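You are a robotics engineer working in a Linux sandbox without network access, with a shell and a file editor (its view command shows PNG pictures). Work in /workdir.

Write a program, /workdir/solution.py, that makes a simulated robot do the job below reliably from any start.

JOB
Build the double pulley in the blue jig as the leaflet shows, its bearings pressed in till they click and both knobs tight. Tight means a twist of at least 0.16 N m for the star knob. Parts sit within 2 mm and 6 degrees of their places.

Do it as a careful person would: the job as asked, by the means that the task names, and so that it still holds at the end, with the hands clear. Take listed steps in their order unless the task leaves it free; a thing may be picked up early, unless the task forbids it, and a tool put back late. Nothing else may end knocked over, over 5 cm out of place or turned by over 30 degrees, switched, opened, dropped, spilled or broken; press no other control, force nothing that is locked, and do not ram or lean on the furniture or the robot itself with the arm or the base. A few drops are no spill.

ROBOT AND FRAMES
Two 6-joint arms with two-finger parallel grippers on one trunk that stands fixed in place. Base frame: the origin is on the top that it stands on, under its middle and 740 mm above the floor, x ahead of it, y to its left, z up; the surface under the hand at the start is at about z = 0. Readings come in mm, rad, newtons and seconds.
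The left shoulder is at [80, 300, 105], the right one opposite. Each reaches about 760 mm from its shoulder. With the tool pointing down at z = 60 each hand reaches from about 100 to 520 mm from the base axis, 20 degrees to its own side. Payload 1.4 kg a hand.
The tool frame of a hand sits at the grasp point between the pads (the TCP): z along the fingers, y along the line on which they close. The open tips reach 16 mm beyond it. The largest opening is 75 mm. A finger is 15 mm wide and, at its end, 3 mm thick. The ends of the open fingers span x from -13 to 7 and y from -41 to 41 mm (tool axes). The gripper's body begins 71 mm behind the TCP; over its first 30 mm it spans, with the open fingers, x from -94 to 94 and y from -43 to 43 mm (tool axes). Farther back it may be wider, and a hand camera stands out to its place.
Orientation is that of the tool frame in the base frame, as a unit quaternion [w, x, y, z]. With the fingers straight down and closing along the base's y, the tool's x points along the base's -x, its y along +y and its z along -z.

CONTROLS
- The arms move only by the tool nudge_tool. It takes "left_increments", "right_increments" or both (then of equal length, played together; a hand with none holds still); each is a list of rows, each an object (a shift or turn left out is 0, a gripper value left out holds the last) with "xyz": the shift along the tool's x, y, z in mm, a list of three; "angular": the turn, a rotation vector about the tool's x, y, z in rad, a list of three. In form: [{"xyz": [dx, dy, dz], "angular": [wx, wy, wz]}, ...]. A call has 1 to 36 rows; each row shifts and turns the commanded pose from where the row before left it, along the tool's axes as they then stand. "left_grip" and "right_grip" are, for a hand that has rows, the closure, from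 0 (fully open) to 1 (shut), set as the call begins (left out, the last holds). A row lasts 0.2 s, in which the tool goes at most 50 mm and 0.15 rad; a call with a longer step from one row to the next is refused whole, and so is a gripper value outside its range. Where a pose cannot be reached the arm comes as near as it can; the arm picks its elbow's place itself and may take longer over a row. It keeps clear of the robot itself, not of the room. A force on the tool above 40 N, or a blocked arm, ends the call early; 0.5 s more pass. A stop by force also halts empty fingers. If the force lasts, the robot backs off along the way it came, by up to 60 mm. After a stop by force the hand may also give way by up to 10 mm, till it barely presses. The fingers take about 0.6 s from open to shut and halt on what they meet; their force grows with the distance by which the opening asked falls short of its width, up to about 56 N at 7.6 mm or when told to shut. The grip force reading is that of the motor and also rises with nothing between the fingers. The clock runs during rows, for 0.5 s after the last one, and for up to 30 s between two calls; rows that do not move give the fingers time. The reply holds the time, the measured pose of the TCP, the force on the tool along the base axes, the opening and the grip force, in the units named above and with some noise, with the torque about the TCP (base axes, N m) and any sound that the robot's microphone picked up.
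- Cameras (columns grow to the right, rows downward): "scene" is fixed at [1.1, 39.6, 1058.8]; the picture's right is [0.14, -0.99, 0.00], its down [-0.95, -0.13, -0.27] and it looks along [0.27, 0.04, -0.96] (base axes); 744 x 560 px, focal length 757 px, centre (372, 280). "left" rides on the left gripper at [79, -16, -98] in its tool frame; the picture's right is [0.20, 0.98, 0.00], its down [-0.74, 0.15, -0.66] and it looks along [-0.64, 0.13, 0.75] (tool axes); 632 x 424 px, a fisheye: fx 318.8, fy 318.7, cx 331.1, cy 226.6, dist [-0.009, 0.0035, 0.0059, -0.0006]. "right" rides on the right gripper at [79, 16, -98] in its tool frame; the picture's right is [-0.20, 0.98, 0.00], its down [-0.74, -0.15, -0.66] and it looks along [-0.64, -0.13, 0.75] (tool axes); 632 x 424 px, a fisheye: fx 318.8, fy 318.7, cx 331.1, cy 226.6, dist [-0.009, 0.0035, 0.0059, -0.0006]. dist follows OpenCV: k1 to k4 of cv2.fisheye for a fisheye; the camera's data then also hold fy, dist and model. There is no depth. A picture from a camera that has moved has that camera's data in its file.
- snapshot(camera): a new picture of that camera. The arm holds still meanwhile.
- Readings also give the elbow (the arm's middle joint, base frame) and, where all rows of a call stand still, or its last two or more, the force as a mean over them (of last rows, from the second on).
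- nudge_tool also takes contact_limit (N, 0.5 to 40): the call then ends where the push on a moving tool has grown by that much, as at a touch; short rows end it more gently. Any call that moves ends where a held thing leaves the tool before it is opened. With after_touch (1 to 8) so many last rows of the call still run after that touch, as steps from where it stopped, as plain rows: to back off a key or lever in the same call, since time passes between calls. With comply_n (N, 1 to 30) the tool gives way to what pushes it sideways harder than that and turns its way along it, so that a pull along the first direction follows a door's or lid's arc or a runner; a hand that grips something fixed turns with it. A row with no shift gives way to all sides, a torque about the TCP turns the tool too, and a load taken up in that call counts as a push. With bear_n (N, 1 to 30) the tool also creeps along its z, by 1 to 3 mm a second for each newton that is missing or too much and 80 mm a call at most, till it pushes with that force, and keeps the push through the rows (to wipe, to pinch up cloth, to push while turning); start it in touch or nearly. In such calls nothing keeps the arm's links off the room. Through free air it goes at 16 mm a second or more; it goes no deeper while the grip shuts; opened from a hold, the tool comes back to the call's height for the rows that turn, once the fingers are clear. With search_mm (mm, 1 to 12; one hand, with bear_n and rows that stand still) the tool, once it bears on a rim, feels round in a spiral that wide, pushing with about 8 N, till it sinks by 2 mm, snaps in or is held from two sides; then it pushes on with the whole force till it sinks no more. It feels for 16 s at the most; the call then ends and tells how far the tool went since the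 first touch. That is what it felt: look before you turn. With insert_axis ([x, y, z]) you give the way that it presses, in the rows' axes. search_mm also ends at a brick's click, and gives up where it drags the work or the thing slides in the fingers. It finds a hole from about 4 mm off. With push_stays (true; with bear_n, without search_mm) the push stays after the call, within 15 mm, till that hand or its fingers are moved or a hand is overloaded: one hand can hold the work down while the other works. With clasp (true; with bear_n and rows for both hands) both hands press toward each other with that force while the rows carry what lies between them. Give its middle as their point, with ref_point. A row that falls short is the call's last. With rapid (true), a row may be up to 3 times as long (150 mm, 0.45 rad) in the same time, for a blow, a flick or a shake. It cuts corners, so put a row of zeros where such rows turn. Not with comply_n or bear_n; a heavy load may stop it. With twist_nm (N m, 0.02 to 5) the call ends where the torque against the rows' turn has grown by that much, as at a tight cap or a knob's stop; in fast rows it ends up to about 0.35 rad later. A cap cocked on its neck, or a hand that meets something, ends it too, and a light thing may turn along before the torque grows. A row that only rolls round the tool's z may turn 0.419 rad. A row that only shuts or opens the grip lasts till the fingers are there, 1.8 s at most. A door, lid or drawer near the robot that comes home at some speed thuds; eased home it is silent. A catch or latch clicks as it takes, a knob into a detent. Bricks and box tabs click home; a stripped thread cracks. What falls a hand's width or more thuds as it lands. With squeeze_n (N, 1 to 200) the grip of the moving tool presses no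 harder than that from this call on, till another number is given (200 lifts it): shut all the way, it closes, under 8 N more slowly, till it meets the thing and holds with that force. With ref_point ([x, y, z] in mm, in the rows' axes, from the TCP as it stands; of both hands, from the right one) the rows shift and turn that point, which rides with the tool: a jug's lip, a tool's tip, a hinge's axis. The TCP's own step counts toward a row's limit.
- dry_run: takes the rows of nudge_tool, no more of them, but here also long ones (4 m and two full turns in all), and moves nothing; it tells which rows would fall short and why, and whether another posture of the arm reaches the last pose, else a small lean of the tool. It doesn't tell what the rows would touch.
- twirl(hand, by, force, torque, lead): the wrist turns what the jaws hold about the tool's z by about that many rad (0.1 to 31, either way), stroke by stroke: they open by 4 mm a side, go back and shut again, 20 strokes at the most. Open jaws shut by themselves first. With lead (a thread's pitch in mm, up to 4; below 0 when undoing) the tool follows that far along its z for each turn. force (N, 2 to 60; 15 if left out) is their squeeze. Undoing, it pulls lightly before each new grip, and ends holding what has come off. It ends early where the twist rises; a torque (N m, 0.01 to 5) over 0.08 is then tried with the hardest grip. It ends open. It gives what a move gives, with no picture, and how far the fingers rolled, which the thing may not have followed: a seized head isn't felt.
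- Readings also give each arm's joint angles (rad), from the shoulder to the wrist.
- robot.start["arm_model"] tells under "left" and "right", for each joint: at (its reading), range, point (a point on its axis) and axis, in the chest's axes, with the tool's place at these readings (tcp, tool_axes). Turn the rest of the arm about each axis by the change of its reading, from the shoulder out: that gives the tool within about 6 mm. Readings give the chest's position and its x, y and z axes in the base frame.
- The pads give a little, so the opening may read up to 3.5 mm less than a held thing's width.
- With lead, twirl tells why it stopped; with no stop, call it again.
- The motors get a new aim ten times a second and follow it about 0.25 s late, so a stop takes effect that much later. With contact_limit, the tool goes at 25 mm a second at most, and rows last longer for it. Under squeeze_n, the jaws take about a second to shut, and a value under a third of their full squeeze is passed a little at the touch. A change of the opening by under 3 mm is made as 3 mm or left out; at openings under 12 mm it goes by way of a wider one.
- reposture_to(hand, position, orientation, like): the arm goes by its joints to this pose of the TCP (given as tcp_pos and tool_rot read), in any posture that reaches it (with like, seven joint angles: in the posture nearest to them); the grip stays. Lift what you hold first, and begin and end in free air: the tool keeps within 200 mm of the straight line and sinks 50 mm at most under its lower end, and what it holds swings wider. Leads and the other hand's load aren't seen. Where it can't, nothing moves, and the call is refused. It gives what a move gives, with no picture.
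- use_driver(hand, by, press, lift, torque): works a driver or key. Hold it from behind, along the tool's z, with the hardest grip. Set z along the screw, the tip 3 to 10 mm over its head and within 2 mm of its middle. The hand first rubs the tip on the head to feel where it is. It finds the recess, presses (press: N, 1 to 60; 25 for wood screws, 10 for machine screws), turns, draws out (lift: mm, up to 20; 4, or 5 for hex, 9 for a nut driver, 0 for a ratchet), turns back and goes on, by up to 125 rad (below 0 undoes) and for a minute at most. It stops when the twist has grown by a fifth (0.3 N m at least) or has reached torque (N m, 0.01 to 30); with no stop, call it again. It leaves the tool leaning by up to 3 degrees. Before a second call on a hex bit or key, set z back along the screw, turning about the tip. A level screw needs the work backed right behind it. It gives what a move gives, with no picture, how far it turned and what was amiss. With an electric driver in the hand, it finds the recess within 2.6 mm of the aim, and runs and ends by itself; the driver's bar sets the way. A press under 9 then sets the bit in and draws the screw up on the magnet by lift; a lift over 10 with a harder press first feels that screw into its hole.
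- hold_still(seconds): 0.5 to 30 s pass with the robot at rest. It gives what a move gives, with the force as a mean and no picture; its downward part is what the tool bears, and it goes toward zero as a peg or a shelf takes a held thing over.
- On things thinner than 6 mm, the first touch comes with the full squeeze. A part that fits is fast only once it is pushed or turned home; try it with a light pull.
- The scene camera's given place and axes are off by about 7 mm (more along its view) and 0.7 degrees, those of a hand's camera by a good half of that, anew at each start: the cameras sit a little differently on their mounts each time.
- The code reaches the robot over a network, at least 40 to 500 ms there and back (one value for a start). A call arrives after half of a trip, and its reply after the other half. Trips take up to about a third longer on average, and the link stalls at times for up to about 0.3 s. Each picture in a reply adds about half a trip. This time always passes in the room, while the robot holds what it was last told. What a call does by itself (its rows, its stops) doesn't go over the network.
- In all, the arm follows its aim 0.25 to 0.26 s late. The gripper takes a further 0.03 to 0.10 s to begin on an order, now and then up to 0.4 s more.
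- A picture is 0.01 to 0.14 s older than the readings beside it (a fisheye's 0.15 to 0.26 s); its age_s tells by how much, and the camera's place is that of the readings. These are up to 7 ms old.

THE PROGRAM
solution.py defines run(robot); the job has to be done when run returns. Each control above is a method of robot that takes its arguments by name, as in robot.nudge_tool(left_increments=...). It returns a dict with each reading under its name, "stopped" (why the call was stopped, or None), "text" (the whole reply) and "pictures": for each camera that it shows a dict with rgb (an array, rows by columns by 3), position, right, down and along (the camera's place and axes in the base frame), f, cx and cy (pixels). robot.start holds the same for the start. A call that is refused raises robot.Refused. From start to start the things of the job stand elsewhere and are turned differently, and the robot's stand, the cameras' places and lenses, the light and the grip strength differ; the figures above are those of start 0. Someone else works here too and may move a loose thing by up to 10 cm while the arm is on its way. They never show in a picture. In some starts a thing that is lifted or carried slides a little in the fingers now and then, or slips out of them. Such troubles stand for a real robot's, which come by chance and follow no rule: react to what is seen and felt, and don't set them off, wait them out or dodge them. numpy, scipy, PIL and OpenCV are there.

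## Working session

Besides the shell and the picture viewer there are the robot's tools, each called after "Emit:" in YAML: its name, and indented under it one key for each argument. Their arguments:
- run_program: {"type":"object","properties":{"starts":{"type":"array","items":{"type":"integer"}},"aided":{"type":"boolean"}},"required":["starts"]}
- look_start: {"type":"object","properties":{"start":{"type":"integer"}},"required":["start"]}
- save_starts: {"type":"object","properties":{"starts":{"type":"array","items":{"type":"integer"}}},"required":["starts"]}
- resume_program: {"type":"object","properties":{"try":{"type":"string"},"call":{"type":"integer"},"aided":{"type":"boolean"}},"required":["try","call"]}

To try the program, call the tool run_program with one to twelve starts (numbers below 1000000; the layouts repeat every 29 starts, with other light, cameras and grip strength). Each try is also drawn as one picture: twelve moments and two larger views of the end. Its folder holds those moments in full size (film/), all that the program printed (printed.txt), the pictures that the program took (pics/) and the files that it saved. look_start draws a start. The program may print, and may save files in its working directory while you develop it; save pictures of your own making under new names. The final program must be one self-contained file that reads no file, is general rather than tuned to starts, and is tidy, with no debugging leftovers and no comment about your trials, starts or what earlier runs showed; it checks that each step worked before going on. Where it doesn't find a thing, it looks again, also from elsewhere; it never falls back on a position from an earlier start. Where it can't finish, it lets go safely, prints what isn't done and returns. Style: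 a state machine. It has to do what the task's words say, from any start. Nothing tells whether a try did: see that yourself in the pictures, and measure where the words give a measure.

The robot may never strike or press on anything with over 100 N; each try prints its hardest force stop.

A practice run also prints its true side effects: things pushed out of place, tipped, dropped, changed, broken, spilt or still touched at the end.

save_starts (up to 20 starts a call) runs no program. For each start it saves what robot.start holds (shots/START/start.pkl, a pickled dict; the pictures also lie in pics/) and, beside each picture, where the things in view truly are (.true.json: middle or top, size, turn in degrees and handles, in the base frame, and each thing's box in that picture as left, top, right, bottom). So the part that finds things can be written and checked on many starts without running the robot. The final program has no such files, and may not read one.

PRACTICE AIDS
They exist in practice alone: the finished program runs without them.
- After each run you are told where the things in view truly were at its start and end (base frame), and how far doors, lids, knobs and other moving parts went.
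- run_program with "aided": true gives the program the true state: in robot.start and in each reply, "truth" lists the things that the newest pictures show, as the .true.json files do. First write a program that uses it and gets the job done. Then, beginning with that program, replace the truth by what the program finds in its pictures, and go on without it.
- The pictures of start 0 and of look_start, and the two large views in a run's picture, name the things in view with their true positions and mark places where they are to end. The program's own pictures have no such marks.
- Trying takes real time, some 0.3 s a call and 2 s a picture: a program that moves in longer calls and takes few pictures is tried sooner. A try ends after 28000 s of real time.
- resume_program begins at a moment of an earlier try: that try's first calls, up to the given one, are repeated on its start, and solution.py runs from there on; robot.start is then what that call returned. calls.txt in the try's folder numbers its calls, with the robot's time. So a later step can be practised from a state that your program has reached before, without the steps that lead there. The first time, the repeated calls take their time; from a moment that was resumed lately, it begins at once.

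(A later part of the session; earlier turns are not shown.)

```bash
cd /workdir && cat src/60_survey.py src/70_plan.py
```

```text
# ----------------------------------------------------------------------------
# The workplace: both arms, their ways through the room, and looking round.
# ----------------------------------------------------------------------------

TRAVEL_HEIGHT = 88.0


class Workplace:
    def __init__(self, robot):
        self.robot, self.room = robot, Room(Picture(robot.start['pictures']['scene']))
        self.arms = [Arm(robot, side) for side in SIDES]
        self.parked = set()
        self.clear_views = {}

    @staticmethod
    def points(arm):
        """Points on a hand and on what it holds."""
        points = hand_points(arm.opening)
        return points if arm.load is None else np.vstack([points, apply(arm.load.pose, arm.load.kind.underside())])

    def crowding(self, arm, hands, heights, opening=None):
        """For poses of a hand, as it is or empty with this opening: 0 if they are well clear, over 6 if they would touch."""
        points, opening = (self.points(arm), arm.opening) if opening is None else (hand_points(opening), opening)
        gap = body_gap(arm.side, arm.model.joints(hands), opening)
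        return self.room.crowding(heights, hands, points) + 7 * ramp(-gap, -3, 6) + 1.8 * ramp(-gap, -24, -3)

    @staticmethod
    def passable(arm, hands):
        """Poses on the way up or down, leaning as the joints need it and shifted as the robot's own body needs it."""
        hands = arm.within_reach(hands)
        shifts = np.vstack([ring(radius, 0.0, 12) for radius in (0, 8, 16, 30, 45, 65)])[11:]
        choices = shifted(hands[..., None, :, :], shifts)
        joints, height = arm.model.joints(choices), apply(hands, TIP_POINT[None])[..., 2]
        cost = (np.maximum(20 - body_gap(arm.side, joints, arm.opening), 0) + 0.2 * norm(shifts)
                + 100 * (joint_room(joints) < 0.03) + 100 * (norm(shifts) > np.maximum(height - 30, 0)))
        return shifted(hands, shifts[cost.argmin(-1)])

    def fly(self, arm, target, opening=None):
        """Takes a hand to a high pose by the clearest of several ways."""
        self.parked.discard(arm.side)
        start, end = arm.joints, arm.model.joints(target)
        if joint_room(end) < -0.02:
            raise Setback('out of the %s arm\'s reach' % arm.side)
        near = arm.model.joints(arm.tucked(0.0))
        raised = arm.model.joints(arm.within_reach(shifted(arm.model.hand((start + end) / 2), 45 * UP)))
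        drawn_in = [np.concatenate([joints[:1], near[1:5], joints[5:]]) for joints in (start, end, (start + end) / 2)]
        ways = [[end], [raised, end], [drawn_in[2], end], [drawn_in[0], drawn_in[1], end]]
        heights, points, costs = self.room.heights(), self.points(arm), []
        for rank, way in enumerate(ways):
            corners = np.vstack([start] + way)
            hands = arm.model.hand(np.vstack([np.linspace(a, b, 24) for a, b in zip(corners, corners[1:])]))
            lowest = apply(hands, points)[..., 2].min(-1)
            dip = max(0.0, min(lowest[0], lowest[-1], 70.0) - 6 - lowest.min())
            reachable = joint_room(np.array(way)).min() > -0.02
            costs.append(self.crowding(arm, hands, heights, opening).max() + 0.05 * dip + 0.08 * rank if reachable else np.inf)
        note('fly', arm.side, np.array(costs))
        arm.glide(ways[int(np.argmin(costs))], opening)

    def above(self, arm, hand, overhang=0.0):
        """The pose at travelling height over a pose of the hand."""
        tips = apply(hand, TIP_POINT[None])[..., 0, 2]
        return self.passable(arm, shifted(hand, np.maximum(TRAVEL_HEIGHT + overhang - tips, 0)[..., None] * UP))

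    def rise(self, arm):
        """Lifts a hand straight up to travelling height, leaning only where it must."""
        hand = arm.hand
        lowest = apply(hand, self.points(arm))[:, 2].min()
        if lowest < TRAVEL_HEIGHT - 12:
            lifts = np.linspace(0, TRAVEL_HEIGHT - 5 - lowest, 8)[1:]
            arm.glide(arm.model.joints(self.passable(arm, shifted(hand, lifts[:, None] * UP))))

    def park(self, arm, busy=None):
        """Rests a hand near its shoulder, clear of the room and of the place where the other will be busy."""
        def nearness(hands):
            return 0 if busy is None else 3 * ramp(-norm(hands[..., :2, 3] - busy[:2]), -260, -60)

        swings = np.arange(0.0, 1.7, 0.15)
        hands = arm.within_reach(arm.tucked(swings, 0.0, 215))
        costs = self.crowding(arm, hands, self.room.heights()) + nearness(hands)
        best = np.argmin(costs + 0.3 * np.abs(swings - 0.3))
        if arm.side not in self.parked or nearness(arm.hand) > costs[best] + 0.4:
            self.rise(arm)
            self.fly(arm, hands[best])
            self.parked.add(arm.side)

    def go_over(self, arm, target, opening=None):
        """Gets the other hand out of the way and takes this one up and over to a high pose."""
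        self.rise(arm)
        for other in self.arms:
            if other is not arm:
                self.park(other, target[:3, 3])
        self.fly(arm, target, opening)

    def shows(self, arm, hands, points):
        """For poses of the open hand, which points its camera would show."""
        picture, view = self.clear_views[arm.side]
        local = apply(inverse(hands @ arm.model.mount), points)
        return picture.sample(view, picture.project_local(local)) > 0.9

    def free(self, arm, hands):
        """Those of the poses that the open hand reaches with room to spare."""
        hands = hands[arm.room(hands) > 0.06]
        return hands[self.crowding(arm, hands, self.room.heights(), FULL_OPENING) < 0.09]

    def sight_jig(self, arm, picture, known):
        """Learns the arm's errors from the jig, if the picture shows all its sides."""
        fit = fit_jig(picture, self.room.jig, 8, 0.04, (20, 12, 7, 4)) if known else None
        if fit is None or fit.sides.min() < 6 or fit.sides.sum() < 55:
            fit = find_jig(picture)
        if fit is not None:
            if self.room.jig is None:
                yaw = wrap(yaw_of(fit.pose), np.pi)
                self.room.jig = flat_pose(*fit.pose[:2, 3], yaw)
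            corners = np.roll(JIG_CORNERS, 2 * (fit.pose[:2, 0] @ self.room.jig[:2, 0] < 0), 0)
            arm.model.learn(picture, apply(self.room.jig, JIG_CORNERS), apply(fit.local, corners))

    def first_look(self, arm):
        """Looks round from near the shoulder, till the fingers and the jig are found."""
        pictures = []
        for count, (swing, roll) in enumerate(((0.1, 0), (-0.5, 0), (-0.95, -0.2), (-0.75, -0.8), (-0.2, -0.5),
                                               (-1.2, 0.3), (-0.7, 0.5), (-1.1, -0.7)), 1):
            self.go_over(arm, arm.within_reach(arm.tucked(swing, roll)), FULL_OPENING)
            pictures.append(arm.look())
            if count == 3:
                arm.find_fingers(pictures)
                view = arm.place_picture(pictures[0]).open_view()
                self.clear_views[arm.side] = pictures[0], cv2.erode(view, np.ones((21, 21)), borderValue=0)
            for picture in pictures if count == 3 else pictures[3:][-1:]:
                self.sight_jig(arm, arm.place_picture(picture), False)
            if len(arm.model.sights) >= 2 or (arm.model.sights and count >= 5):
                return [arm.place_picture(picture) for picture in pictures]
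        raise Setback('the %s hand does not see the jig' % arm.side)

    def learn_arm(self, arm):
        """Looks at the jig in postures as unlike as possible."""
        yaw, pitch, height, back, aside = mesh(np.arange(-2.6, 2.7, 0.2), (-0.15, 0.05, 0.25, 0.45), (100, 130, 160),
                                               (-40, -10, 20, 50, 90, 140), (-40, 0, 40))
        offsets = np.stack([-back - 170 * np.tan(pitch), aside, height], -1)
        hands = self.free(arm, pose(self.room.jig[:3, 3] + (spin(2, yaw) @ offsets[..., None])[..., 0], tool_rot(yaw, pitch)))
        rim = np.vstack([np.linspace(a, b, 6) for a, b in zip(JIG_CORNERS, np.roll(JIG_CORNERS, 1, 0))])
        shown = self.shows(arm, hands, apply(self.room.jig, rim)).reshape(-1, 4, 6).sum(-1)
        hands = hands[(shown.min(1) >= 3) & (shown.sum(1) >= 20)]

        def traits(joints):
            return np.concatenate([joints * [2, 2, 2, 2, 3, 1], gravity_torques(arm.side, joints)[..., 3:5] * 1.5], -1)

        choices, taken, pictures = traits(arm.model.joints(hands)), [sight[0] for sight in arm.model.sights], []
        picks = []
        for _ in range(min(6, len(hands))):
            picks.append(norm(choices[:, None] - traits(np.array(taken))).min(1).argmax())
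            taken.append(arm.model.joints(hands[picks[-1]]))
        for pick in sorted(picks, key=lambda pick: choices[pick, 5] * SIDES[arm.side]):
            self.go_over(arm, arm.within_reach(hands[pick]))
            pictures.append(arm.look())
            self.sight_jig(arm, pictures[-1], True)
        note('learnt', arm.side, len(hands), arm.model.misfit, np.degrees(arm.model.terms[:12]), arm.model.terms[12:18])
        if len(arm.model.sights) < 4:
            raise Setback('the %s hand saw too little of the jig' % arm.side)
        return pictures

    def survey(self):
        """Finds the jig and the leaflet, learns both arms' errors, and notes the parts seen on the way."""
        seen = []
        for arm in self.arms:
            pictures = self.first_look(arm)
            for picture in pictures:
                plan = self.room.add_ground(picture)
            self.room.find_leaflet(plan)
            seen += [(arm, picture) for picture in pictures + self.learn_arm(arm)]
            self.room.shoulders[arm.side] = shoulder(arm.side)[:2] + arm.model.terms[12:14]
        self.room.forget_ground()
        for arm, picture in seen:
            plan = self.room.add_ground(arm.place_picture(picture))
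        fit = self.room.find_leaflet(plan)
        note('jig', self.room.jig[:2, 3], yaw_of(self.room.jig), 'leaflet', fit, self.room.leaflet[:2, 3], yaw_of(self.room.leaflet))
        for _, picture in seen:
            self.room.add_parts(picture)

    def search(self, kinds):
        """Takes one more picture: where parts of these kinds may be, or where the table is least searched."""
        room, best = self.room, (0.0, None, None)
        cells = np.dstack([room.cells, 10 + 0 * room.seen])[::5, ::5].reshape(-1, 3)
        reach = np.min([norm(cells[:, :2] - place) for place in room.shoulders.values()], 0)
        worth = (0.25 ** room.searched * (room.seen < 0.5) + 0.25 ** room.searched * (room.seen >= 0.5)
                 * cv2.dilate(room.bare / (room.seen + 0.01), np.ones((9, 9))))[::5, ::5].ravel()
        worth *= (reach > 90) * ramp(-reach, -850, -450) * (cells[:, 0] > 0) * ~room.on_leaflet(cells)
        hints = room.hints(Picture(self.robot.snapshot(camera='scene')['pictures']['scene']), kinds)
        worth *= 1 + 20 * np.any([norm(cells[:, :2] - hint) < 40 for hint in hints], 0)
        cells, worth = cells[worth > 1e-4 * worth.max()], worth[worth > 1e-4 * worth.max()]
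        for arm in self.arms:
            swing, roll, radius = mesh(np.arange(-1.6, 1.3, 0.2), np.arange(-1.8, 1.9, 0.6), (190, 250, 310, 370, 430, 500, 560))
            hands = self.free(arm, arm.within_reach(arm.tucked(swing, roll, radius)))
            hands = hands[hands[:, 1, 3] * SIDES[arm.side] > -60]
            eyes = (hands @ arm.model.mount)[:, None, :3, 3]
            close = norm(cells[:, :2] - eyes[..., :2]) < np.minimum(250, 1.15 * eyes[..., 2])
            gains = (self.shows(arm, hands, cells) * close) @ worth * (0.6 if arm.side in self.parked else 1.0)
            if len(gains) and gains.max() > best[0]:
                best = gains.max(), arm, hands[gains.argmax()]
        _, arm, hand = best
        if arm is None:
            raise Setback('nowhere left to look')
        self.go_over(arm, hand, FULL_OPENING)
        picture = arm.look()
        room.add_ground(picture)
        room.drop_ghosts(picture)
        room.add_parts(picture)


# ----------------------------------------------------------------------------
# The leaflet's steps, and which hand takes what in which grip.
# ----------------------------------------------------------------------------

BOLT_TOP, WHEEL_TOP = 61.0, 38.4
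YAWS = np.radians(np.arange(0, 360, 6))
PITCHES = np.array([-0.7, -0.6, -0.45, -0.3, -0.15, 0.0, 0.1, 0.2, 0.3, 0.4, 0.5, 0.6, 0.7, 0.8])
TIPPINGS = np.arange(-1.3, 1.31, 0.04)
STROKE = np.radians(216)


def turned(yaws):
    return pose(rot=spin(2, yaws))


class Seat:
    """A part's place in the jig: its axles, its underside's level, and the levels at which it can catch on the way."""

    def __init__(self, kind, axles, level, catches):
        self.kind, self.axles, self.level, self.catches = kind, axles, level, catches
        self.turns = YAWS[::{BOLT: 10, PLATE: 60}.get(kind, 1)]
        self.name = kind.name + {(0,): ' on the left', (1,): ' on the right'}.get(axles, '')

    def pose(self, level):
        """In the jig's frame; the plates lie across both axles, their round ends to the right."""
        return flat_pose(*AXLES[list(self.axles), :2].mean(0), -np.pi / 2 * (self.kind is PLATE), level)


def leaflet_steps():
    steps = ((BOLT, 10.0, 16.4), (PLATE, 16.4, BOLT_TOP), (BUSH, 19.4, BOLT_TOP), (WHEEL, 22.4, BOLT_TOP, 28.4),
             (BEARING, 28.5, BOLT_TOP), (SPACER, 38.5, BOLT_TOP), (PLATE, 46.5, BOLT_TOP), (WASHER, 49.5, BOLT_TOP),
             (KNOB, 52.5, BOLT_TOP))
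    return [[Seat(kind, axles, level, catches) for axles in ([(0, 1)] if kind is PLATE else [(0,), (1,)])]
            for kind, level, *catches in steps]


class Move:
    """A hand's grip on a loose part, for a seat; with relay, the part first goes to a better place on the table."""

    def __init__(self, cost, arm, thing, grip, seat, relay):
        self.cost, self.arm, self.thing, self.grip, self.seat, self.relay = cost, arm, thing, grip, seat, relay


class Planner(Workplace):
    WORTH_TIPPING = 5.0

    def __init__(self, robot):
        super().__init__(robot)
        self.failed_grips = []

    def strain(self, arm, hands, lift, heights, opening):
        """The cost of coming straight down by lift to these poses of a hand."""
        shape, hands = hands.shape[:-2], hands.reshape(-1, 4, 4)
        room = np.minimum(arm.room(hands), arm.room(shifted(hands, lift * UP)))
        cost = np.where(room > 0.04, 0.6 * ramp(-room, -0.2, -0.04), np.inf)
        able = np.isfinite(cost)
        cost[able] += np.maximum(self.crowding(arm, hands[able], heights, opening),
                                 self.crowding(arm, shifted(hands[able], lift * UP), heights, opening))
        return cost.reshape(shape)

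    @staticmethod
    def grips(kind):
        """All grips on a kind of part by pitch and yaw, and what each costs of itself."""
        pitch, yaw = np.meshgrid(PITCHES, YAWS, indexing='ij')
        fits = np.round(np.degrees(yaw)) % kind.grip_turn == 0
        cost = 5 * pitch ** 2 + 0.3 * (pitch < 0) + np.where(fits, 0, np.inf)
        return kind.grip(yaw, pitch), cost

    def pick_costs(self, arm, thing, grips):
        """The cost of taking a part up in these grips; those like one that has failed there cost more."""
        hands, kind = thing.pose @ grips, thing.kind
        cost = self.strain(arm, hands, 30 + max(kind.tip_level, 0), self.room.heights(thing), kind.gape)
        for side, failed in self.failed_grips:
            if side == arm.side:
                cost += 1.5 * ramp(-turn_between(hands, failed), -0.8, 0) * (norm(hands[..., :3, 3] - failed[:3, 3]) < 25)
        return cost

    def seat_strain(self, arm, seat, grips):
        """The cost of putting a part on in these grips, turned as its seat is."""
        lift = seat.catches[0] - seat.level + (36 if seat.kind is BOLT else 10)
        return self.strain(arm, self.room.jig @ seat.pose(seat.level) @ grips, lift,
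                           self.room.heights(open_axles=seat.axles), seat.kind.width + 10)

    def seat_costs(self, arm, seat, grips):
        """For grips by pitch and yaw, the cost of putting the part on with its best turn."""
        cost = self.seat_strain(arm, seat, grips)
        cost[PITCHES < (-0.35 if seat.kind is PLATE else 0)] = np.inf
        if seat.kind is KNOB:
            upright = (PITCHES == 0) & (np.isfinite(cost).sum(1) * YAWS[1] >= STROKE / 1.5)
            cost = np.where(upright[:, None], cost + 3 * ramp(-np.isfinite(cost).sum(1, keepdims=True) * YAWS[1], -STROKE, 0), np.inf)
        return np.min([np.roll(cost, shift, 1) for shift in range(0, len(YAWS), len(YAWS) // len(seat.turns))], 0)

    @staticmethod
    def tipping(kind, held):
        """For a tipped part at these poses in the hand, by the hand's pitch: how low the hand can go, and the cost of letting go."""
        hands, points = pose(rot=tool_rot(0.0, TIPPINGS)), hand_points(kind.width + 12)
        parts = hands @ held[..., None, :, :]
        touch = -apply(parts, kind.underside())[..., 2].min(-1)
        height = np.maximum(touch, (np.where(points[:, 2] < -60, 10, 1) - apply(hands, points)[..., 2]).max(-1))
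        tilt = np.arccos(np.clip((parts @ kind.lie)[..., 2, 2], -1, 1))
        return height, 20 * np.maximum(tilt - kind.rights_within, 0) + tilt + (height - touch) / 25

    def onward_costs(self, arm, kind, seat):
        """For all grips on a part, the cost of what follows: putting it on, or tipping it upright."""
        if kind.tilt:
            cost = self.tipping(kind, inverse(self.grips(kind)[0]))[1].min(-1)
            return np.where(cost < self.WORTH_TIPPING, cost, np.inf)
        return self.seat_costs(arm, seat, self.grips(kind)[0])

    def best_move(self, seats):
        """The cheapest way to fill one of the seats, bearing in mind the other; None if no part is within reach."""
        things, best = self.room.loose(seats[0].kind)[:3], {}
        onward = {(arm, kind, seat): self.onward_costs(arm, kind, seat)
                  for arm in self.arms for kind in {thing.kind for thing in things} for seat in seats}
        for thing in things:
            grips, own = self.grips(thing.kind)
            detour = (12 if thing.kind.tilt else 2.5) + 4 * thing.relays
            for arm in self.arms:
                picking = own + self.pick_costs(arm, thing, grips)
                for seat in seats:
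                    for relay, cost in ((False, picking + onward[arm, thing.kind, seat]), (True, picking + detour)):
                        if cost.min() < best.get((thing, seat), Move(np.inf, *[None] * 5)).cost:
                            best[thing, seat] = Move(cost.min(), arm, thing, grips.reshape(-1, 4, 4)[cost.argmin()], seat, relay)

        def in_all(move):
            rest = [other.cost for other in best.values() if other.thing is not move.thing and other.seat is not move.seat]
            return 1.01 * move.cost + min(rest, default=0.0) - (move.thing.kind not in KINDS)

        return min(best.values(), key=in_all, default=None)

    def spots(self, kind, heights, near):
        """Poses on the bare table, by place and turn, and what each place costs."""
        clear = self.room.bare_cells() & ~heights.any(0)
        space = cv2.distanceTransform(clear.astype(np.uint8), cv2.DIST_L2, 5)[::5, ::5].ravel() * Room.CELL - kind.radius
        cells = self.room.cells[::5, ::5].reshape(-1, 2)
        cost = np.where(space > 0, norm(cells - near[:2]) / 400 + 1.5 * ramp(-space, -45, 0), np.inf)
        chosen = np.argsort(cost)[:160]
        return pose(np.column_stack([cells[chosen], 0 * chosen]))[:, None] @ turned(YAWS[::4]), cost[chosen, None]

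    def free_spot(self, arm, seat):
        """The pose on the table for the held part from which it will best get on."""
        kind, heights, onward = arm.load.kind, self.room.heights(), np.inf
        spots, cost = self.spots(kind, heights, (self.room.jig @ seat.pose(0))[:3, 3])
        grips, own = self.grips(kind)
        for other in self.arms:
            costs = own + self.onward_costs(other, kind, seat)
            for column in (0, len(YAWS) // 2):
                row = costs[:, column].argmin()
                onward = np.minimum(onward, costs[row, column] + self.strain(other, spots @ grips[row, column], 25, heights, kind.gape))
        if kind.grip_turn < 180:
            onward = np.sort(onward, 1)[:, 4:5]
        cost = cost + np.minimum(onward, 12) + self.strain(arm, spots @ inverse(arm.load.pose), 25, heights, kind.gape)
        if not np.isfinite(cost.min()):
            raise Setback('no free place for the ' + kind.name)
        note('spot', cost.min(), spots.reshape(-1, 4, 4)[cost.argmin(), :2, 3])
        return spots.reshape(-1, 4, 4)[cost.argmin()]

    def tipping_pose(self, arm):
        """The pose of the hand at which the tipped part that it holds is best let go."""
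        kind, heights = arm.load.kind, self.room.heights()
        height, own = self.tipping(kind, arm.load.pose)
        chosen = np.argsort(own)[:2]
        spots, cost = self.spots(kind, heights, (self.room.jig[:3, 3] + shoulder(arm.side)) / 2)
        hands = spots[:, :, None] @ pose(height[chosen, None] * UP, tool_rot(0.0, TIPPINGS[chosen]))
        cost = cost[..., None] + own[chosen] + self.strain(arm, hands, 30, heights, kind.gape)
        if not np.isfinite(cost.min()):
            raise Setback('no free place for the ' + kind.name)
        note('tip', cost.min(), TIPPINGS[chosen], own[chosen], hands.reshape(-1, 4, 4)[cost.argmin(), :3, 3])
        return hands.reshape(-1, 4, 4)[cost.argmin()]
```

```bash
cd /workdir && cat src/75_hands.py src/77_knob.py
```

```text
# ----------------------------------------------------------------------------
# Taking parts up, putting them on, and pressing.
# ----------------------------------------------------------------------------

class Hands(Planner):
    def come_down(self, arm, target):
        """From above to a pose a little over the work."""
        lifts = np.linspace(max(arm.hand[2, 3] - target[2, 3], 0), 0, 5)[1:]
        arm.glide(arm.model.joints(self.passable(arm, shifted(target, lifts[:, None] * UP))))

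    def look_at(self, picture, thing, reaches, level_spread, least_share):
        """Sets a loose part's pose by a picture; False if it isn't there."""
        fit = thing.kind.settle(picture, thing.pose, reaches, level_spread)
        tag(fit=fit.local, kind=thing.kind.name, cam=picture.pose)
        note('look_at', thing.kind.name, fit.share, fit.pose[:3, 3] - thing.pose[:3, 3])
        if fit.share >= least_share:
            thing.pose = fit.pose
        return fit.share >= least_share

    def look_in_hand(self, arm, picture, spread):
        """Sets the held part's pose by a picture. It is expected within spread, but may have slid along the pads."""
        kind, hand = arm.load.kind, arm.hand
        part = hand @ arm.load.pose
        axes = np.stack([np.cross(hand[:3, 1], part[:3, 2]), hand[:3, 1], part[:3, 2]], 1)
        pivot = pose(apply(part, kind.touch_level * UP), Rotation.from_matrix(axes).as_matrix())
        fit = kind.fit(picture, part, spread, (10, 5, 2, 2), pivot)
        slid = kind.fit(picture, part, np.maximum(spread, (5, 0, 5, 0, 0.25, 0.15)), (14, 8, 4, 2, 2), pivot)
        note('in hand', fit.share, fit.merit, fit.x[:3], np.degrees(fit.x[3:]), '|', slid.merit, slid.x[:3], np.degrees(slid.x[3:]), arm.opening, truths(kind.name, near=apply(hand, TIP_POINT)))
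        if slid.merit > max(1.25 * fit.merit + 0.08, 0.45):
            note('SLID')
            fit = slid
        tag(fit=fit.local, kind=kind.name, hand=hand, cam=picture.pose, opening=arm.opening)
        if fit.share > 0.3:
            arm.load.pose = inverse(hand) @ fit.pose

    def see_jig(self, picture):
        """The jig's pose as a picture from close by has it; once on, the upper plate counts as a part of it."""
        jig, cover = self.room.jig, Outline()
        for plate in [thing.pose for thing in self.room.built if thing.kind is PLATE][1:]:
            cover.include(PLATE.outline(apply(inverse(plate), picture.pose[:3, 3])), inverse(jig) @ plate)
        fit = fit_jig(picture, jig, 2.0, 0.006, (8, 4), False, cover)
        tag(jig=fit.local)
        note('jig', fit.sides, fit.good.sum(), fit.x[:3], np.degrees(fit.x[3:]))
        return fit.pose

    def take(self, arm, thing, grip):
        """Grips a part that the open hand hovers over and has just looked at."""
        kind, target = thing.kind, thing.pose @ grip
        arm.move(shifted(target, 16 * UP), 1.5)
        feel = 4.0 if kind not in KINDS and kind.tip_level <= 1 else 0.0
        if not arm.sink(shifted(target, -feel * UP), 3.2 if feel else 5.5):
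            arm.move(target, 1.6, 1.0, tries=2)
        elif arm.miss(target)[2] < 4 + feel:
            arm.ease()
        else:
            raise Setback('the fingers met something over the ' + kind.name)
        note('grasp off', arm.miss(target), truths(kind.name, near=thing.pose[:3, 3]))
        arm.set_jaws(0)
        note('gripped', arm.opening)
        if not -3.5 < arm.opening - kind.width < 2.0:
            trouble = 'the grip on the %s is %.0f mm wide' % (kind.name, arm.opening)
            arm.set_jaws(kind.gape)
            raise Setback(trouble)
        self.room.lift(thing)
        arm.load, thing.pose = thing, pose((inverse(arm.hand) @ thing.pose)[:3, 3] * [1, 0, 1], (inverse(arm.hand) @ thing.pose)[:3, :3])
        if kind.tilt:
            thing.pose[:3, :3] = grip[:3, :3].T
        else:
            thing.kind = kind.part
            self.look_in_hand(arm, arm.look(), (2.5, 0.5, 1.0, 0.01, 0.01, 0.1) if kind in KINDS else (2.5, 0.5, 2.5, 0.05, 0.1, 0.1))

    def let_go(self, arm):
        """Opens the fingers a little and draws the hand back up."""
        arm.load = None
        arm.ease()
        arm.set_jaws(min(arm.opening + 12, FULL_OPENING))
        self.rise(arm)

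    def bring_over(self, arm, seat, turn):
        """Carries the held part to just over its seat and looks; returns the jig's pose as seen from there."""
        over = self.room.jig @ seat.pose(seat.catches[0] + 8) @ turned(turn) @ inverse(arm.load.pose)
        self.go_over(arm, self.above(arm, shifted(over, 5 * UP), max(seat.kind.tip_level, 0)))
        self.come_down(arm, over)
        picture = arm.look()
        self.look_in_hand(arm, picture, (0.5, 0.3, 1.5, 0.005, 0.02, 0.02))
        return self.see_jig(picture)

    def bring_down(self, arm, hand):
        """Carries the held part to a pose of the hand in which it meets the table."""
        lowest = apply(hand, self.points(arm))[:, 2].min()
        self.go_over(arm, self.above(arm, hand, max(apply(hand, TIP_POINT)[2] - lowest, 0)))
        self.come_down(arm, shifted(hand, 12 * UP))
        arm.sink(shifted(hand, -6 * UP))

    def set_down(self, arm, seat):
        """Lays the held part on the table, where it can be taken in a better grip."""
        spot = self.free_spot(arm, seat)
        self.bring_down(arm, spot @ inverse(arm.load.pose))
        self.room.lay(arm.load, spot)
        self.let_go(arm)

    def see_on_axle(self, arm, seat):
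        """The part's pose from its seat, if the hand's camera shows it on its axle; else None."""
        picture, kind = arm.look(), seat.kind
        part = self.see_jig(picture) @ seat.pose(seat.level)
        turns = np.arange(3) * kind.period / 3 if kind is KNOB else [0.0]
        fit = max((kind.fit(picture, shifted(part, lift * UP) @ turned(turn), (0.6, 0.6, 5, 0, 0, 0.5 if kind is KNOB else 0.05), (6, 3, 2))
                   for turn in turns for lift in (0, 7)), key=lambda fit: fit.merit)
        tag(fit=fit.local, kind=kind.name, cam=picture.pose)
        note('SEATED?', seat.name, fit.share, fit.pose[:3, 3] - part[:3, 3], truths(kind.name, near=part[:3, 3]))
        return inverse(part) @ fit.pose if fit.share > 0.3 else None

    def face_seat(self, seat, opening, avoid):
        """Brings a hand over a seat, upright; its turn is unlike those to avoid, and is added to them.

        Returns the arm, and the hand's pose in the jig's frame with the fingertips on the seated part."""
        hands = self.room.jig @ seat.pose(seat.level + seat.kind.press_level + TIP) @ pose(rot=tool_rot(YAWS))
        heights = self.room.heights(open_axles=seat.axles)
        costs = np.array([self.strain(arm, hands, 35, heights, opening) + 0.05 * turn_between(hands, arm.hand)
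                          + 0.3 * (arm.side in self.parked) + norm(hands[0, :2, 3] - shoulder(arm.side)[:2]) / 200
                          for arm in self.arms]) + sum(np.cos(YAWS - yaw) ** 2 for yaw in avoid)
        index, choice = np.unravel_index(costs.argmin(), costs.shape)
        avoid.append(YAWS[choice])
        self.go_over(self.arms[index], self.above(self.arms[index], hands[choice]), opening)
        return self.arms[index], inverse(self.room.jig) @ hands[choice]

    def press(self, seat, force, avoid):
        """Presses a part down with the fingertips at both sides of its bolt, up to a force or a click.

        Returns the arm that did it, and how far above its seat the part was felt."""
        arm, local = self.face_seat(seat, seat.kind.press_opening, avoid)
        clear = (BOLT_TOP + 5 - seat.level - seat.kind.press_level) * UP
        self.come_down(arm, shifted(self.room.jig @ local, clear + 2 * UP))
        hand = self.see_jig(arm.look()) @ local
        arm.move(shifted(hand, clear), 1.0)
        if not arm.sink(shifted(hand, 9 * UP), 6.0):
            arm.move(shifted(hand, 8 * UP), 0.9, tries=3)
        unloaded, clicks = arm.force[2], arm.clicks
        for _ in range(18):
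            arm.push(shifted(hand, (arm.aimed[2, 3] - hand[2, 3] - 3.5) * UP))
            note('press', arm.miss(hand), arm.lag(), arm.force - [0, 0, unloaded])
            if arm.stopped or arm.clicks > clicks or (arm.force[2] - unloaded > force and arm.lag() > 2.4):
                break
        felt = arm.miss(hand)[2] + 0.1 * arm.lag()
        arm.ease(3.0)
        self.rise(arm)
        return arm, felt


class Fitter:
    """A hand that slides the part it holds down into its seat."""

    TRIALS = ((0, 0), (1.7, 0), (-1.7, 0), (0, 1.7), (0, -1.7), (2, 2), (-2, -2), (2, -2), (-2, 2), (3.4, 0), (-3.4, 0),
              (0, 3.4), (0, -3.4))

    def __init__(self, hands, arm, seat):
        """Brings the part over its seat, with the turn that suits the hand best."""
        self.hands, self.arm, self.seat = hands, arm, seat
        grips = turned(seat.turns) @ inverse(arm.load.pose)
        costs = hands.seat_strain(arm, seat, grips) + 0.05 * turn_between(hands.room.jig @ seat.pose(0) @ grips, arm.hand)
        if not np.isfinite(costs.min()):
            raise Setback('the %s hand does not reach the seat in this grip' % arm.side)
        turn = seat.turns[costs.argmin()]
        self.axle = hands.bring_over(arm, seat, turn) @ seat.pose(0) @ turned(turn)
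        self.offset = np.zeros(3)

    def hand_at(self, level):
        return shifted(self.axle @ pose(level * UP) @ inverse(self.arm.load.pose), self.offset)

    def level(self):
        return self.arm.miss(self.hand_at(0))[2]

    def get_past(self, catch):
        """Lowers the part past a level at which it can catch, trying round about; False if it won't go."""
        arm, middle = self.arm, self.offset
        if self.level() > catch + 12 and arm.sink(self.hand_at(catch + 5), 6.0):
            return False
        for trial in self.TRIALS:
            self.offset = middle + arm.hand[:3, :2] @ trial * [1, 1, 0]
            arm.push(self.hand_at(catch + 3.5))
            arm.move(self.hand_at(catch + 3.5), 0.8, 1.5, tries=5)
            aligned = arm.miss(self.hand_at(catch + 3.5))
            align_note(arm, self.seat, self.axle @ inverse(self.seat.pose(0)), catch + 3.5, aligned + self.offset)
            arm.sink(self.hand_at(catch - 8.5))
            note('peck', trial, aligned, self.level() - catch, arm.lag(), truths(self.seat.kind.name, near=apply(arm.hand, TIP_POINT)))
            if self.level() < catch - 4.2:
                return True
            arm.push(self.hand_at(catch + 4.5))
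            self.hands.look_in_hand(arm, arm.look(), (0.5, 0.3, 1.0, 0.005, 0.05, 0.02))
        self.offset = middle
        return False

    def lower(self):
        """Lowers the part along its bolt as far as it will go."""
        seat = self.seat
        if all(self.get_past(catch) for catch in seat.catches[1:]):
            stop = WHEEL_TOP - BEARING.tip_level if seat.kind is BEARING else seat.level
            if self.level() < stop + 8 or not self.arm.sink(self.hand_at(stop + 4), 6.0):
                self.arm.sink(self.hand_at(stop - 1))
            note('down', self.level() - stop, self.arm.lag(), self.arm.force)


# ----------------------------------------------------------------------------
# Screwing a knob on.
# ----------------------------------------------------------------------------

class Winder:
    """A hand that turns a knob on its bolt. Turns count clockwise from where the wrist's roll ends."""

    THREAD_PITCH = 1.5
    TIGHT_TWIST = 0.4
    REGRIP_OPENING = 52.0

    def __init__(self, hands, arm, seat):
        """Brings the held knob over its bolt."""
        self.hands, self.arm, self.seat = hands, arm, seat
        joints = arm.model.joints(hands.room.jig @ seat.pose(BOLT_TOP) @ turned(YAWS) @ inverse(arm.load.pose))
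        self.first = YAWS[np.where(joint_room(joints) > 0.06, joints[:, 5], -np.inf).argmax()]
        self.axle = hands.bring_over(arm, seat, self.first) @ seat.pose(0) @ turned(self.first)
        self.grip = inverse(arm.load.pose)
        turns = np.arange(0, STROKE + 0.01, YAWS[1])
        able = np.cumprod(arm.room(self.hand_at(BOLT_TOP + 0 * turns, turns)) > 0.03).sum()
        self.stroke = np.floor((able - 0.5) * YAWS[1] / KNOB.period) * KNOB.period
        if self.stroke <= 0:
            raise Setback('the wrist cannot turn the ' + seat.name)
        self.level, self.turn, self.drag = BOLT_TOP, 0.0, []
        self.to_go = self.last_seen = BOLT_TOP - seat.level

    def hand_at(self, level, turn):
        return self.axle @ pose(np.asarray(level)[..., None] * UP, spin(2, -turn)) @ self.grip

    def swing(self, end, step, opening=None, **options):
        """Turns the hand about the axle; forward, it follows the thread."""
        arm, start = self.arm, self.turn
        turns = np.linspace(start, end, max(int(np.ceil(abs(end - start) / step)), 1) + 1)[1:]
        lead = self.THREAD_PITCH / (2 * np.pi) * (end > start)
        path = arm.model.joints(self.hand_at(self.level - lead * (turns - start), turns), (0, np.sign(start - end)))
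        arm.send(path, opening, True, 0 if opening is None else 3, rapid=step > 0.12, **options)
        if arm.stopped:
            end = wrap(-yaw_of(inverse(self.axle) @ arm.hand @ inverse(self.grip)) - self.stroke / 2) + self.stroke / 2
        self.turn, self.level, self.to_go = end, self.level - lead * (end - start), self.to_go - lead * (end - start)

    def set_on(self):
        """Sets the knob on the bolt's end."""
        arm = self.arm
        arm.move(self.hand_at(BOLT_TOP + 3.5, 0), 0.7, 1.5, tries=6)
        align_note(arm, self.seat, self.axle @ inverse(self.seat.pose(0)), BOLT_TOP + 3.5, arm.miss(self.hand_at(BOLT_TOP + 3.5, 0)))
        arm.sink(self.hand_at(BOLT_TOP - 9, 0))
        note('knob down', arm.miss(self.hand_at(BOLT_TOP, 0)), arm.force, arm.lag())
        self.level = BOLT_TOP + arm.miss(self.hand_at(BOLT_TOP, 0))[2]

    def catch_thread(self):
        """Turns the knob by a stroke under a light push."""
        arm = self.arm
        self.level -= 4
        self.swing(self.stroke, 0.16, twist_nm=0.3)
        self.level += arm.lag()
        arm.push(self.hand_at(self.level, self.turn))
        arm.load = None
        note('knob started', np.degrees([self.stroke, self.turn]), self.level, arm.force, truths(KNOB.name, near=apply(arm.hand, TIP_POINT)))

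    def take_hold(self, seen):
        """Comes back to the knob, which has been seen at this pose from its seat, and grips it."""
        arm, hands = self.arm, self.hands
        self.to_go = self.last_seen = np.clip(seen[2, 3], 0, BOLT_TOP - self.seat.level)
        self.level, self.turn = self.seat.level + self.to_go, (self.first - yaw_of(seen)) % KNOB.period
        hands.go_over(arm, hands.above(arm, self.hand_at(self.level + 20, self.turn), 10), self.REGRIP_OPENING)
        hands.come_down(arm, self.hand_at(self.level + 20, self.turn))
        self.axle = hands.see_jig(arm.look()) @ self.seat.pose(0) @ turned(self.first)
        arm.move(self.hand_at(self.level, self.turn), 1.0, 1.5)
        arm.set_jaws(0)

    def go_back(self):
        """Lets the knob go and turns back by whole lobes."""
        self.swing(self.turn - np.floor(self.turn / KNOB.period + 0.03) * KNOB.period, 0.38, self.REGRIP_OPENING)

    def check_progress(self):
        """Now and then, looks whether the knob has gone down by as much as it has been turned."""
        if self.to_go < -3:
            raise Setback('the %s does not get tight' % self.seat.name)
        if self.last_seen - self.to_go > 4:
            seen, self.last_seen = self.hands.see_on_axle(self.arm, self.seat), self.to_go
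            if seen is not None and seen[2, 3] > self.to_go + 3:
                raise Setback('the %s does not go down its thread' % self.seat.name)

    def wind(self):
        """Turns the knob by a stroke, slowly when near its seat; True if the twist rose."""
        arm, near = self.arm, self.to_go < 2.2
        self.swing(self.stroke, 0.11 if near else 0.24, 0.0, twist_nm=0.15 if near else 0.25)
        note('stroke', np.degrees(self.turn), self.to_go, arm.miss(self.hand_at(self.level, self.turn)), arm.torque, arm.force, arm.opening, bool(arm.stopped))
        if abs(arm.opening - KNOB.width) > 4:
            raise Setback('the %s is not between the fingers' % self.seat.name)
        if not arm.stopped and not near:
            self.drag.append(arm.torque[2])
        return bool(arm.stopped) or self.twist() > 0.15

    def twist(self):
        """The twist on the knob, beyond the drag of the joints."""
        return self.arm.torque[2] - np.median(self.drag or [0.1])

    def tighten(self):
        """Turns on in small steps; True once the knob is tight."""
        if self.turn > self.stroke - 0.4:
            self.arm.push(self.arm.hand)
            self.swing(self.turn - KNOB.period, 0.38, self.REGRIP_OPENING)
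            self.arm.set_jaws(0)
        for step in range(16):
            self.swing(self.turn + 0.045, 0.11)
            note('  more', np.degrees(self.turn), self.arm.torque, self.twist())
            if self.twist() > self.TIGHT_TWIST:
                self.arm.push(self.arm.hand)
                return True
            if self.turn > self.stroke or (step >= 4 and self.twist() < 0.1):
                break
        return False
```

```bash
cd /workdir && cat src/80_job.py dev/rec.py tmp/m6.py dev/tools.py dev/sub.py tmp/t6.py
```

```text
# ----------------------------------------------------------------------------
# The job, as a state machine: each state does its step and returns the next.
# ----------------------------------------------------------------------------

class Job:
    MOST_SETBACKS = 25
    MOST_ATTEMPTS = 50
    MOST_PRESSES = 4
    MOST_STROKES = 70
    SEATED_WITHIN = 3.0

    def __init__(self, robot):
        self.robot, self.hands = robot, Hands(robot)
        self.room = self.hands.room
        self.steps = leaflet_steps()
        self.move = self.fitter = self.winder = self.seen = None
        self.after_setback = self.survey
        self.on_axle = False
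        self.presses = []
        self.setbacks = self.attempts = self.looks = self.strokes = self.clicks_before = 0

    def run(self, state=None):
        state = state or self.survey
        while state is not None:
            try:
                note('>>', state.__name__)
                state = state()
            except (Setback, ValueError, self.robot.Refused) as trouble:
                print('Setback:', trouble)
                note('SETBACK', trouble, _tb.format_exc() if isinstance(trouble, ValueError) else '')
                self.setbacks += 1
                state = self.recover if self.setbacks <= self.MOST_SETBACKS else self.give_up

    def clicks(self):
        return sum(arm.clicks for arm in self.hands.arms)

    def survey(self):
        self.hands.survey()
        self.after_setback = self.choose
        for _ in range(10):
            missing = [kind for kind in KINDS if len(self.room.loose(kind)) < 2]
            if missing:
                self.hands.search(missing)
        return self.choose

    def choose(self):
        """Settles on the next seat, and on the part, the hand and the grip for it."""
        self.steps = [seats for seats in self.steps if seats]
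        self.after_setback, self.on_axle, self.presses = self.choose, False, []
        self.attempts += 1
        if not self.steps:
            return self.finish
        if self.attempts > self.MOST_ATTEMPTS:
            return self.give_up
        checkpoint(self, 'choose')
        seats = self.steps[0]
        if len(self.room.loose(seats[0].kind)) < len(seats) and self.looks < 3:
            return self.search
        self.move = move = self.hands.best_move(seats)
        if move is None:
            return self.search
        note('DO', move.seat.name, move.arm.side, move.cost, move.relay, move.thing.pose[:2, 3], move.thing.kind.tilt, 'pitch', np.arccos(-move.grip[2, 2]))
        return self.approach

    def search(self):
        """Looks for a part that is missing; one that stays so may have fallen over."""
        kind = self.steps[0][0].kind
        self.looks += 1
        if self.looks > 4:
            self.room.fallen.add(kind)
        self.hands.search([kind])
        return self.choose

    def lose(self, place):
        """A part isn't where it was: it has to be looked for round there."""
        self.looks = 0
        self.room.unsearch(place)

    def approach(self):
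        """Goes over the part and looks whether it and its neighbours are still there."""
        hands, arm, thing, grip = self.hands, self.move.arm, self.move.thing, self.move.grip
        kind, planned = thing.kind, hands.pick_costs(arm, thing, grip)
        hands.failed_grips.append((arm.side, thing.pose @ grip))
        hands.go_over(arm, hands.above(arm, thing.pose @ grip), thing.kind.gape)
        picture = arm.look()
        if hands.look_at(picture, thing, (12, 6, 3, 2), 0.5, thing.kind.least_share):
            thing.quality = 1.0 if kind in KINDS else thing.quality
            hands.failed_grips.pop()
        else:
            self.room.things.remove(thing)
            self.lose(thing.pose[:3, 3])
        self.room.drop_ghosts(picture)
        self.room.add_parts(picture, thing.pose[:3, 3], 140)
        if thing not in self.room.things or thing.kind is not kind or hands.pick_costs(arm, thing, grip) > planned + 1.2:
            return self.choose
        return self.grip

    def grip(self):
        hands, arm, thing, grip = self.hands, self.move.arm, self.move.thing, self.move.grip
        hands.failed_grips.append((arm.side, thing.pose @ grip))
        hands.come_down(arm, shifted(thing.pose @ grip, 20 * UP))
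        if not hands.look_at(arm.look(), thing, (6, 3, 2), 3.0, 0.4):
            raise Setback('the %s does not show under the hand' % thing.kind.name)
        hands.take(arm, thing, grip)
        hands.failed_grips.pop()
        self.clicks_before = self.clicks()
        if self.move.relay:
            return self.relay
        return self.tip_upright if thing.kind.tilt else self.start_thread if thing.kind is KNOB else self.put_on

    def relay(self):
        self.hands.set_down(self.move.arm, self.move.seat)
        return self.choose

    def tip_upright(self):
        """Turns the hand with a part that had fallen over, and lets it go so that it lands on a better side."""
        arm = self.move.arm
        self.hands.bring_down(arm, self.hands.tipping_pose(arm))
        self.lose(apply(arm.hand, TIP_POINT))
        self.hands.let_go(arm)
        return self.choose

    def put_on(self):
        self.fitter = Fitter(self.hands, self.move.arm, self.move.seat)
        if not self.fitter.get_past(self.move.seat.catches[0]):
            raise Setback('the %s does not go on' % self.move.seat.name)
        self.on_axle, self.after_setback = True, self.check
        return self.lower

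    def lower(self):
        self.fitter.lower()
        self.hands.let_go(self.move.arm)
        return self.check

    def check(self):
        """Looks whether the part lies in its seat; where that isn't plain, the fingertips feel for it."""
        seat = self.move.seat
        self.seen = self.hands.see_on_axle(self.move.arm, seat)
        if self.seen is None:
            return self.press if self.on_axle and seat.kind.press_opening else self.look_again
        self.on_axle, self.after_setback = True, self.check
        if seat.kind is KNOB:
            return self.take_hold
        return self.seated if seat.kind is not BEARING and self.seen[2, 3] < self.SEATED_WITHIN else self.press

    def look_again(self):
        """Looks at the seat from another side; if it stays empty, the part is lost."""
        if len(self.presses) >= 2:
            return self.choose
        self.move.arm, _ = self.hands.face_seat(self.move.seat, FULL_OPENING, self.presses)
        return self.check

    def press(self):
        """Presses a bearing till it clicks, or nudges another part down."""
        seat = self.move.seat
        if len(self.presses) >= self.MOST_PRESSES:
            return self.give_up
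        force = (30 if seat.kind is BEARING else 9) + 2 * len(self.presses)
        self.move.arm, felt = self.hands.press(seat, force, self.presses)
        note('felt', felt)
        if seat.kind is BEARING and self.clicks() == self.clicks_before:
            return self.press
        return self.seated if felt < self.SEATED_WITHIN else self.check

    def start_thread(self):
        self.winder = Winder(self.hands, self.move.arm, self.move.seat)
        self.winder.set_on()
        self.on_axle, self.after_setback = True, self.check
        self.winder.catch_thread()
        return self.wind

    def take_hold(self):
        """Brings the hand back to a knob that is on its bolt but not yet tight."""
        self.presses = []
        self.winder.take_hold(self.seen)
        if self.winder.to_go > 6.5:
            self.winder.catch_thread()
        return self.wind

    def wind(self):
        self.strokes += 1
        if self.strokes > self.MOST_STROKES:
            return self.give_up
        self.winder.go_back()
        self.winder.check_progress()
        return self.tighten if self.winder.wind() else self.wind

    def tighten(self):
        if not self.winder.tighten():
            return self.wind
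        self.hands.let_go(self.winder.arm)
        seen = self.hands.see_on_axle(self.winder.arm, self.move.seat)
        if seen is not None and seen[2, 3] > self.SEATED_WITHIN + 1:
            raise Setback('the %s is stiff before it is down' % self.move.seat.name)
        return self.seated

    def seated(self):
        seat = self.move.seat
        self.room.built.append(Thing(seat.kind, self.room.jig @ seat.pose(seat.level)))
        self.steps[0].remove(seat)
        self.attempts = self.looks = self.strokes = 0
        return self.choose

    def recover(self):
        """Gets the hands clear after a setback. A part on its axle is let go; any other is kept and laid down."""
        for arm in self.hands.arms:
            if arm.load is not None and not arm.holds():
                place = apply(arm.hand, TIP_POINT)
                note('DROP', arm.load.kind.name, place, truths(arm.load.kind.name))
                self.lose(place)
                self.room.fallen.add(arm.load.kind.part)
                if self.room.in_jig(place, 10) and arm.load.kind.part is not KNOB:
                    self.after_setback = self.check
            if arm.holds() and not self.on_axle:
                self.hands.rise(arm)
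            elif arm.load is not None or arm.side not in self.hands.parked:
                self.hands.let_go(arm)
        return self.relay if any(arm.holds() for arm in self.hands.arms) else self.after_setback

    def give_up(self):
        """Lays down what the hands hold, draws them back, and tells what isn't done."""
        for arm in self.hands.arms:
            for step in (self.lay_down, self.hands.let_go, self.hands.park):
                try:
                    step(arm)
                except (Setback, ValueError, self.robot.Refused) as trouble:
                    print('Setback:', trouble)
        print('Not done:', ', '.join(seat.name for seats in self.steps for seat in seats))

    def lay_down(self, arm):
        if arm.holds() and not self.on_axle:
            self.hands.set_down(arm, self.move.seat)

    def finish(self):
        self.after_setback = self.finish
        for arm in self.hands.arms:
            self.hands.park(arm)
        print('Done.')
# development only: records every call
import pickle as _pk, time as _tm, traceback as _tb, os as _os
class Recorder:
    def __init__(s,robot,n=0):
        s._r=robot;s.Refused=robot.Refused;s.start=robot.start;s.log=[];s.notes=open('notes.txt','w');s.n=n;s.truth=None;s.t0=_tm.time();s.t=0
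        s._add('start',{},robot.start)
    def __reduce__(s): return (int,())
    def _add(s,name,kw,r):
        r2={k:v for k,v in r.items() if k!='pictures'};r2['pictures']={}
        for c,p in r['pictures'].items():
            r2['pictures'][c]={k:v for k,v in p.items() if k!='rgb'};r2['pictures'][c]['png']=cv2.imencode('.jpg',p['rgb'],[cv2.IMWRITE_JPEG_QUALITY,97,cv2.IMWRITE_JPEG_SAMPLING_FACTOR,cv2.IMWRITE_JPEG_SAMPLING_FACTOR_444])[1]
        s.t=r.get('t',s.t)
        if r.get('truth'): s.truth=r['truth']
        s.log.append(dict(n=s.n,name=name,kw=kw,reply=r2,tags={}))
    def tag(s,**kw): s.log[-1]['tags'].update(kw)
    def note(s,*a):
        with np.printoptions(precision=2,suppress=True,linewidth=200): print(f'[{s.n} {s.t:.0f}s {_tm.time()-s.t0:.0f}]',*[round(float(x),2) if isinstance(x,(float,np.floating)) else x for x in a],file=s.notes,flush=True)
    def __getattr__(s,name):
        f=getattr(s._r,name)
        def call(**kw):
            s.n+=1
            try: r=f(**kw)
            except s.Refused as e: s.note('REFUSED',name,e);raise
            s._add(name,kw,r)
            extra=[l for l in r['text'].split('\n') if not l.startswith(('t:','left_','right_','chest','taken')) and 'joints allow' not in l and 'stops so far' not in l]
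            if extra: s.note('  robot:',name,' | '.join(extra).split('; the commanded')[0].replace('the force on the tool changed by as much as was asked','contact'))
            return r
        return call
    def save(s): _pk.dump(s.log,open('log.pkl','wb'))
REC=None
def note(*a):
    if REC: REC.note(*a)
def tag(**kw):
    if REC: REC.tag(**kw)
def watchdog(seconds):
    import threading,os,signal
    def late(*a): raise KeyboardInterrupt('watchdog')
    try: signal.signal(signal.SIGALRM,late);signal.alarm(int(seconds))
    except Exception: pass
    t=threading.Timer(seconds+60,lambda:os._exit(3));t.daemon=True;t.start()
class _P(_pk.Pickler):
    def persistent_id(s,o):
        if isinstance(o,Kind): return 'kind:'+o.name if o in KINDS else 'posture:%s,%d'%(o.name,POSTURES[o.part].index(o))
        if isinstance(o,type) and globals().get(o.__name__) is o: return 'class:'+o.__name__
        if o is REC: return 'robot:'
class _U(_pk.Unpickler):
    def persistent_load(s,i):
        k,n=i.split(':')
        if k=='posture': return POSTURES[{x.name:x for x in KINDS}[n[:-2]]][int(n[-1])]
        return {x.name:x for x in KINDS}[n] if k=='kind' else globals()[n] if k=='class' else REC
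def checkpoint(job,label):
    import gzip
    if REC:
        with gzip.open(f'ck_{REC.n}.pkl','wb',1) as f: _P(f).dump(job)
        note('CHECKPOINT',label)
def restore(path):
    import gzip
    return _U(gzip.open(path,'rb')).load()
def truths(*names,near=None):
    T=[t for t in ((REC.truth or []) if REC else []) if t['name'] in names]
    if near is not None: T=sorted(T,key=lambda t:norm(np.subtract(t['centre'],near)))[:1]
    return ' '.join('<%d,%d z%d-%d y%d t%d>'%(*t['centre'][:2],*t['foot_top_z'],t['yaw'],t['tilt']) for t in T)
def align_note(arm,seat,jig,level,known):
    if not (REC and REC.truth): return
    at=(jig@seat.pose(level))[:3,3]
    P=sorted([t for t in REC.truth if t['name']==seat.kind.name],key=lambda t:norm(np.subtract(t['centre'],at)*[1,1,3]))
    B=sorted([t for t in REC.truth if t['name']==BOLT.name],key=lambda t:norm(np.subtract(t['centre'],at)[:2]))[:len(seat.axles)]
    if P and len(B)==len(seat.axles) and seat.kind is not BOLT:
        d=np.subtract(P[0]['centre'],np.mean([b['centre'] for b in B],0))-known;h=arm.hand[:3,:2]*[[1],[1],[0]]
        note('ALIGN',seat.kind.name.split()[-1],*(d@(h/norm(h.T))),np.mean(P[0]['foot_top_z'])-seat.kind.height/2-level-known[2],float(np.arccos(-arm.hand[2,2])))
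def print(*a,**k):
    import builtins
    builtins.print(*([" ".join(map(str,a))[:90]] if not k else a),**k)
def run(robot):
    global REC
    watchdog(5400);robot=REC=Recorder(robot,int(RESUME[1]) if RESUME else 0)
    try:
        job=restore(f'/workdir/runs/{RESUME[0]}/ck_{RESUME[1]}.pkl') if RESUME else Job(robot)
        job.MOST_SETBACKS=job.setbacks+5
        job.run(job.choose if RESUME else None)
    except BaseException: print(_tb.format_exc()[-300:])
    robot.save()
import pickle,numpy as np,cv2,json,glob,sys
np.set_printoptions(suppress=True,precision=2,linewidth=170)
def tile(ims,n,name='tmp/a.png',scale=1):
    H=max(i.shape[0] for i in ims);W=max(i.shape[1] for i in ims)
    ims=[cv2.copyMakeBorder(np.ascontiguousarray(i if i.ndim==3 else np.dstack([i]*3)).astype(np.uint8),0,H-i.shape[0],0,W-i.shape[1],0) for i in ims]
    while len(ims)%n: ims.append(ims[0]*0)
    o=np.vstack([np.hstack(ims[k:k+n]) for k in range(0,len(ims),n)])
    if scale!=1:o=cv2.resize(o,None,fx=scale,fy=scale,interpolation=cv2.INTER_AREA if scale<1 else cv2.INTER_CUBIC)
    cv2.imwrite('/workdir/'+name,o[:,:,::-1])
def shots(run):
    L=pickle.load(open(f'/workdir/runs/{run}/log.pkl','rb'));out=[];last=None
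    for e in L:
        if e[0]=='nudge':last=e[-1]
        if e[0]=='snap' and e[1]!='scene': out.append(dict(side=e[1],pic=e[-1]['pictures'][e[1]],rep=last,truth=e[-1].get('truth')))
    return out
def gn(res,x,groups=None,it=12,scale=.3,eps=1e-4):
    x=np.array(x,float)
    for _ in range(it):
        r=res(x);Jm=np.zeros((len(r),len(x)))
        for j in range(len(x)):
            d=np.zeros(len(x));d[j]=eps;Jm[:,j]=(res(x+d)-r)/eps
        w=1/(1+(r/scale)**2)
        H=Jm.T@(Jm*w[:,None]);x=x-np.linalg.solve(H+1e-9*np.eye(len(x)),Jm.T@(w*r))
    return x,res(x),np.sqrt(np.diag(np.linalg.inv(H+1e-9*np.eye(len(x)))))
def load(run):
    L=pickle.load(open(f'/workdir/runs/{run}/log.pkl','rb'))
    return L
def getpic(e,cam=None):
    P=e['reply']['pictures'];cam=cam or list(P)[0];p=dict(P[cam]);p['rgb']=cv2.imdecode(p.pop('png'),1);return p
def src(*names):
    return ''.join(open(f).read() for f in sorted(glob.glob('/workdir/src/*.py')) if not names or any(n in f for n in names))
def sub(f,*pairs):
    s=open('/workdir/src/'+f).read()
    for a,b in pairs:
        assert s.count(a)==1,(f,a,s.count(a))
        s=s.replace(a,b)
    open('/workdir/src/'+f,'w').write(s)
exec(open('/workdir/dev/sol.py').read())
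import sys,time
def pics(r):
    for e in load(r):
        if 'fallen' in e['tags']:
            p=Picture(getpic(e));p.pose=e['tags']['cam'];hide_fingers(p,e['tags']['mount'],e['tags']['opening']);yield e['n'],NAMES[e['tags']['fallen']],p,e['tags']['place']
ims=[];t0=time.time();cnt=0
for r in ('024_start87','024_start92'):
    for n,kind,p,place in pics(r):
        if sys.argv[1:] and kind.name.split()[-1] not in sys.argv[1:]: continue
        cnt+=1
        for k,sc,f in find_parts(p,POSTURES[kind],place,200):
            if f.share<.5: continue
            o=cv2.resize(drawfit(p,f,2,14),(150,150),interpolation=cv2.INTER_AREA)
            for i,t in enumerate((f"{n} t{np.degrees(k.tilt):.0f} s{sc:.1f}",f'{f.share:.2f} {f.merit:.2f} z{f.pose[2,3]:.0f} {np.degrees(np.arccos(min(1,f.pose[2,2]))):.0f}')): cv2.putText(o,t,(2,12+133*i),0,.45,(255,255,255))
            ims.append(o)
print(cnt,len(ims),(time.time()-t0)/cnt);tile(ims[:60],10)
```

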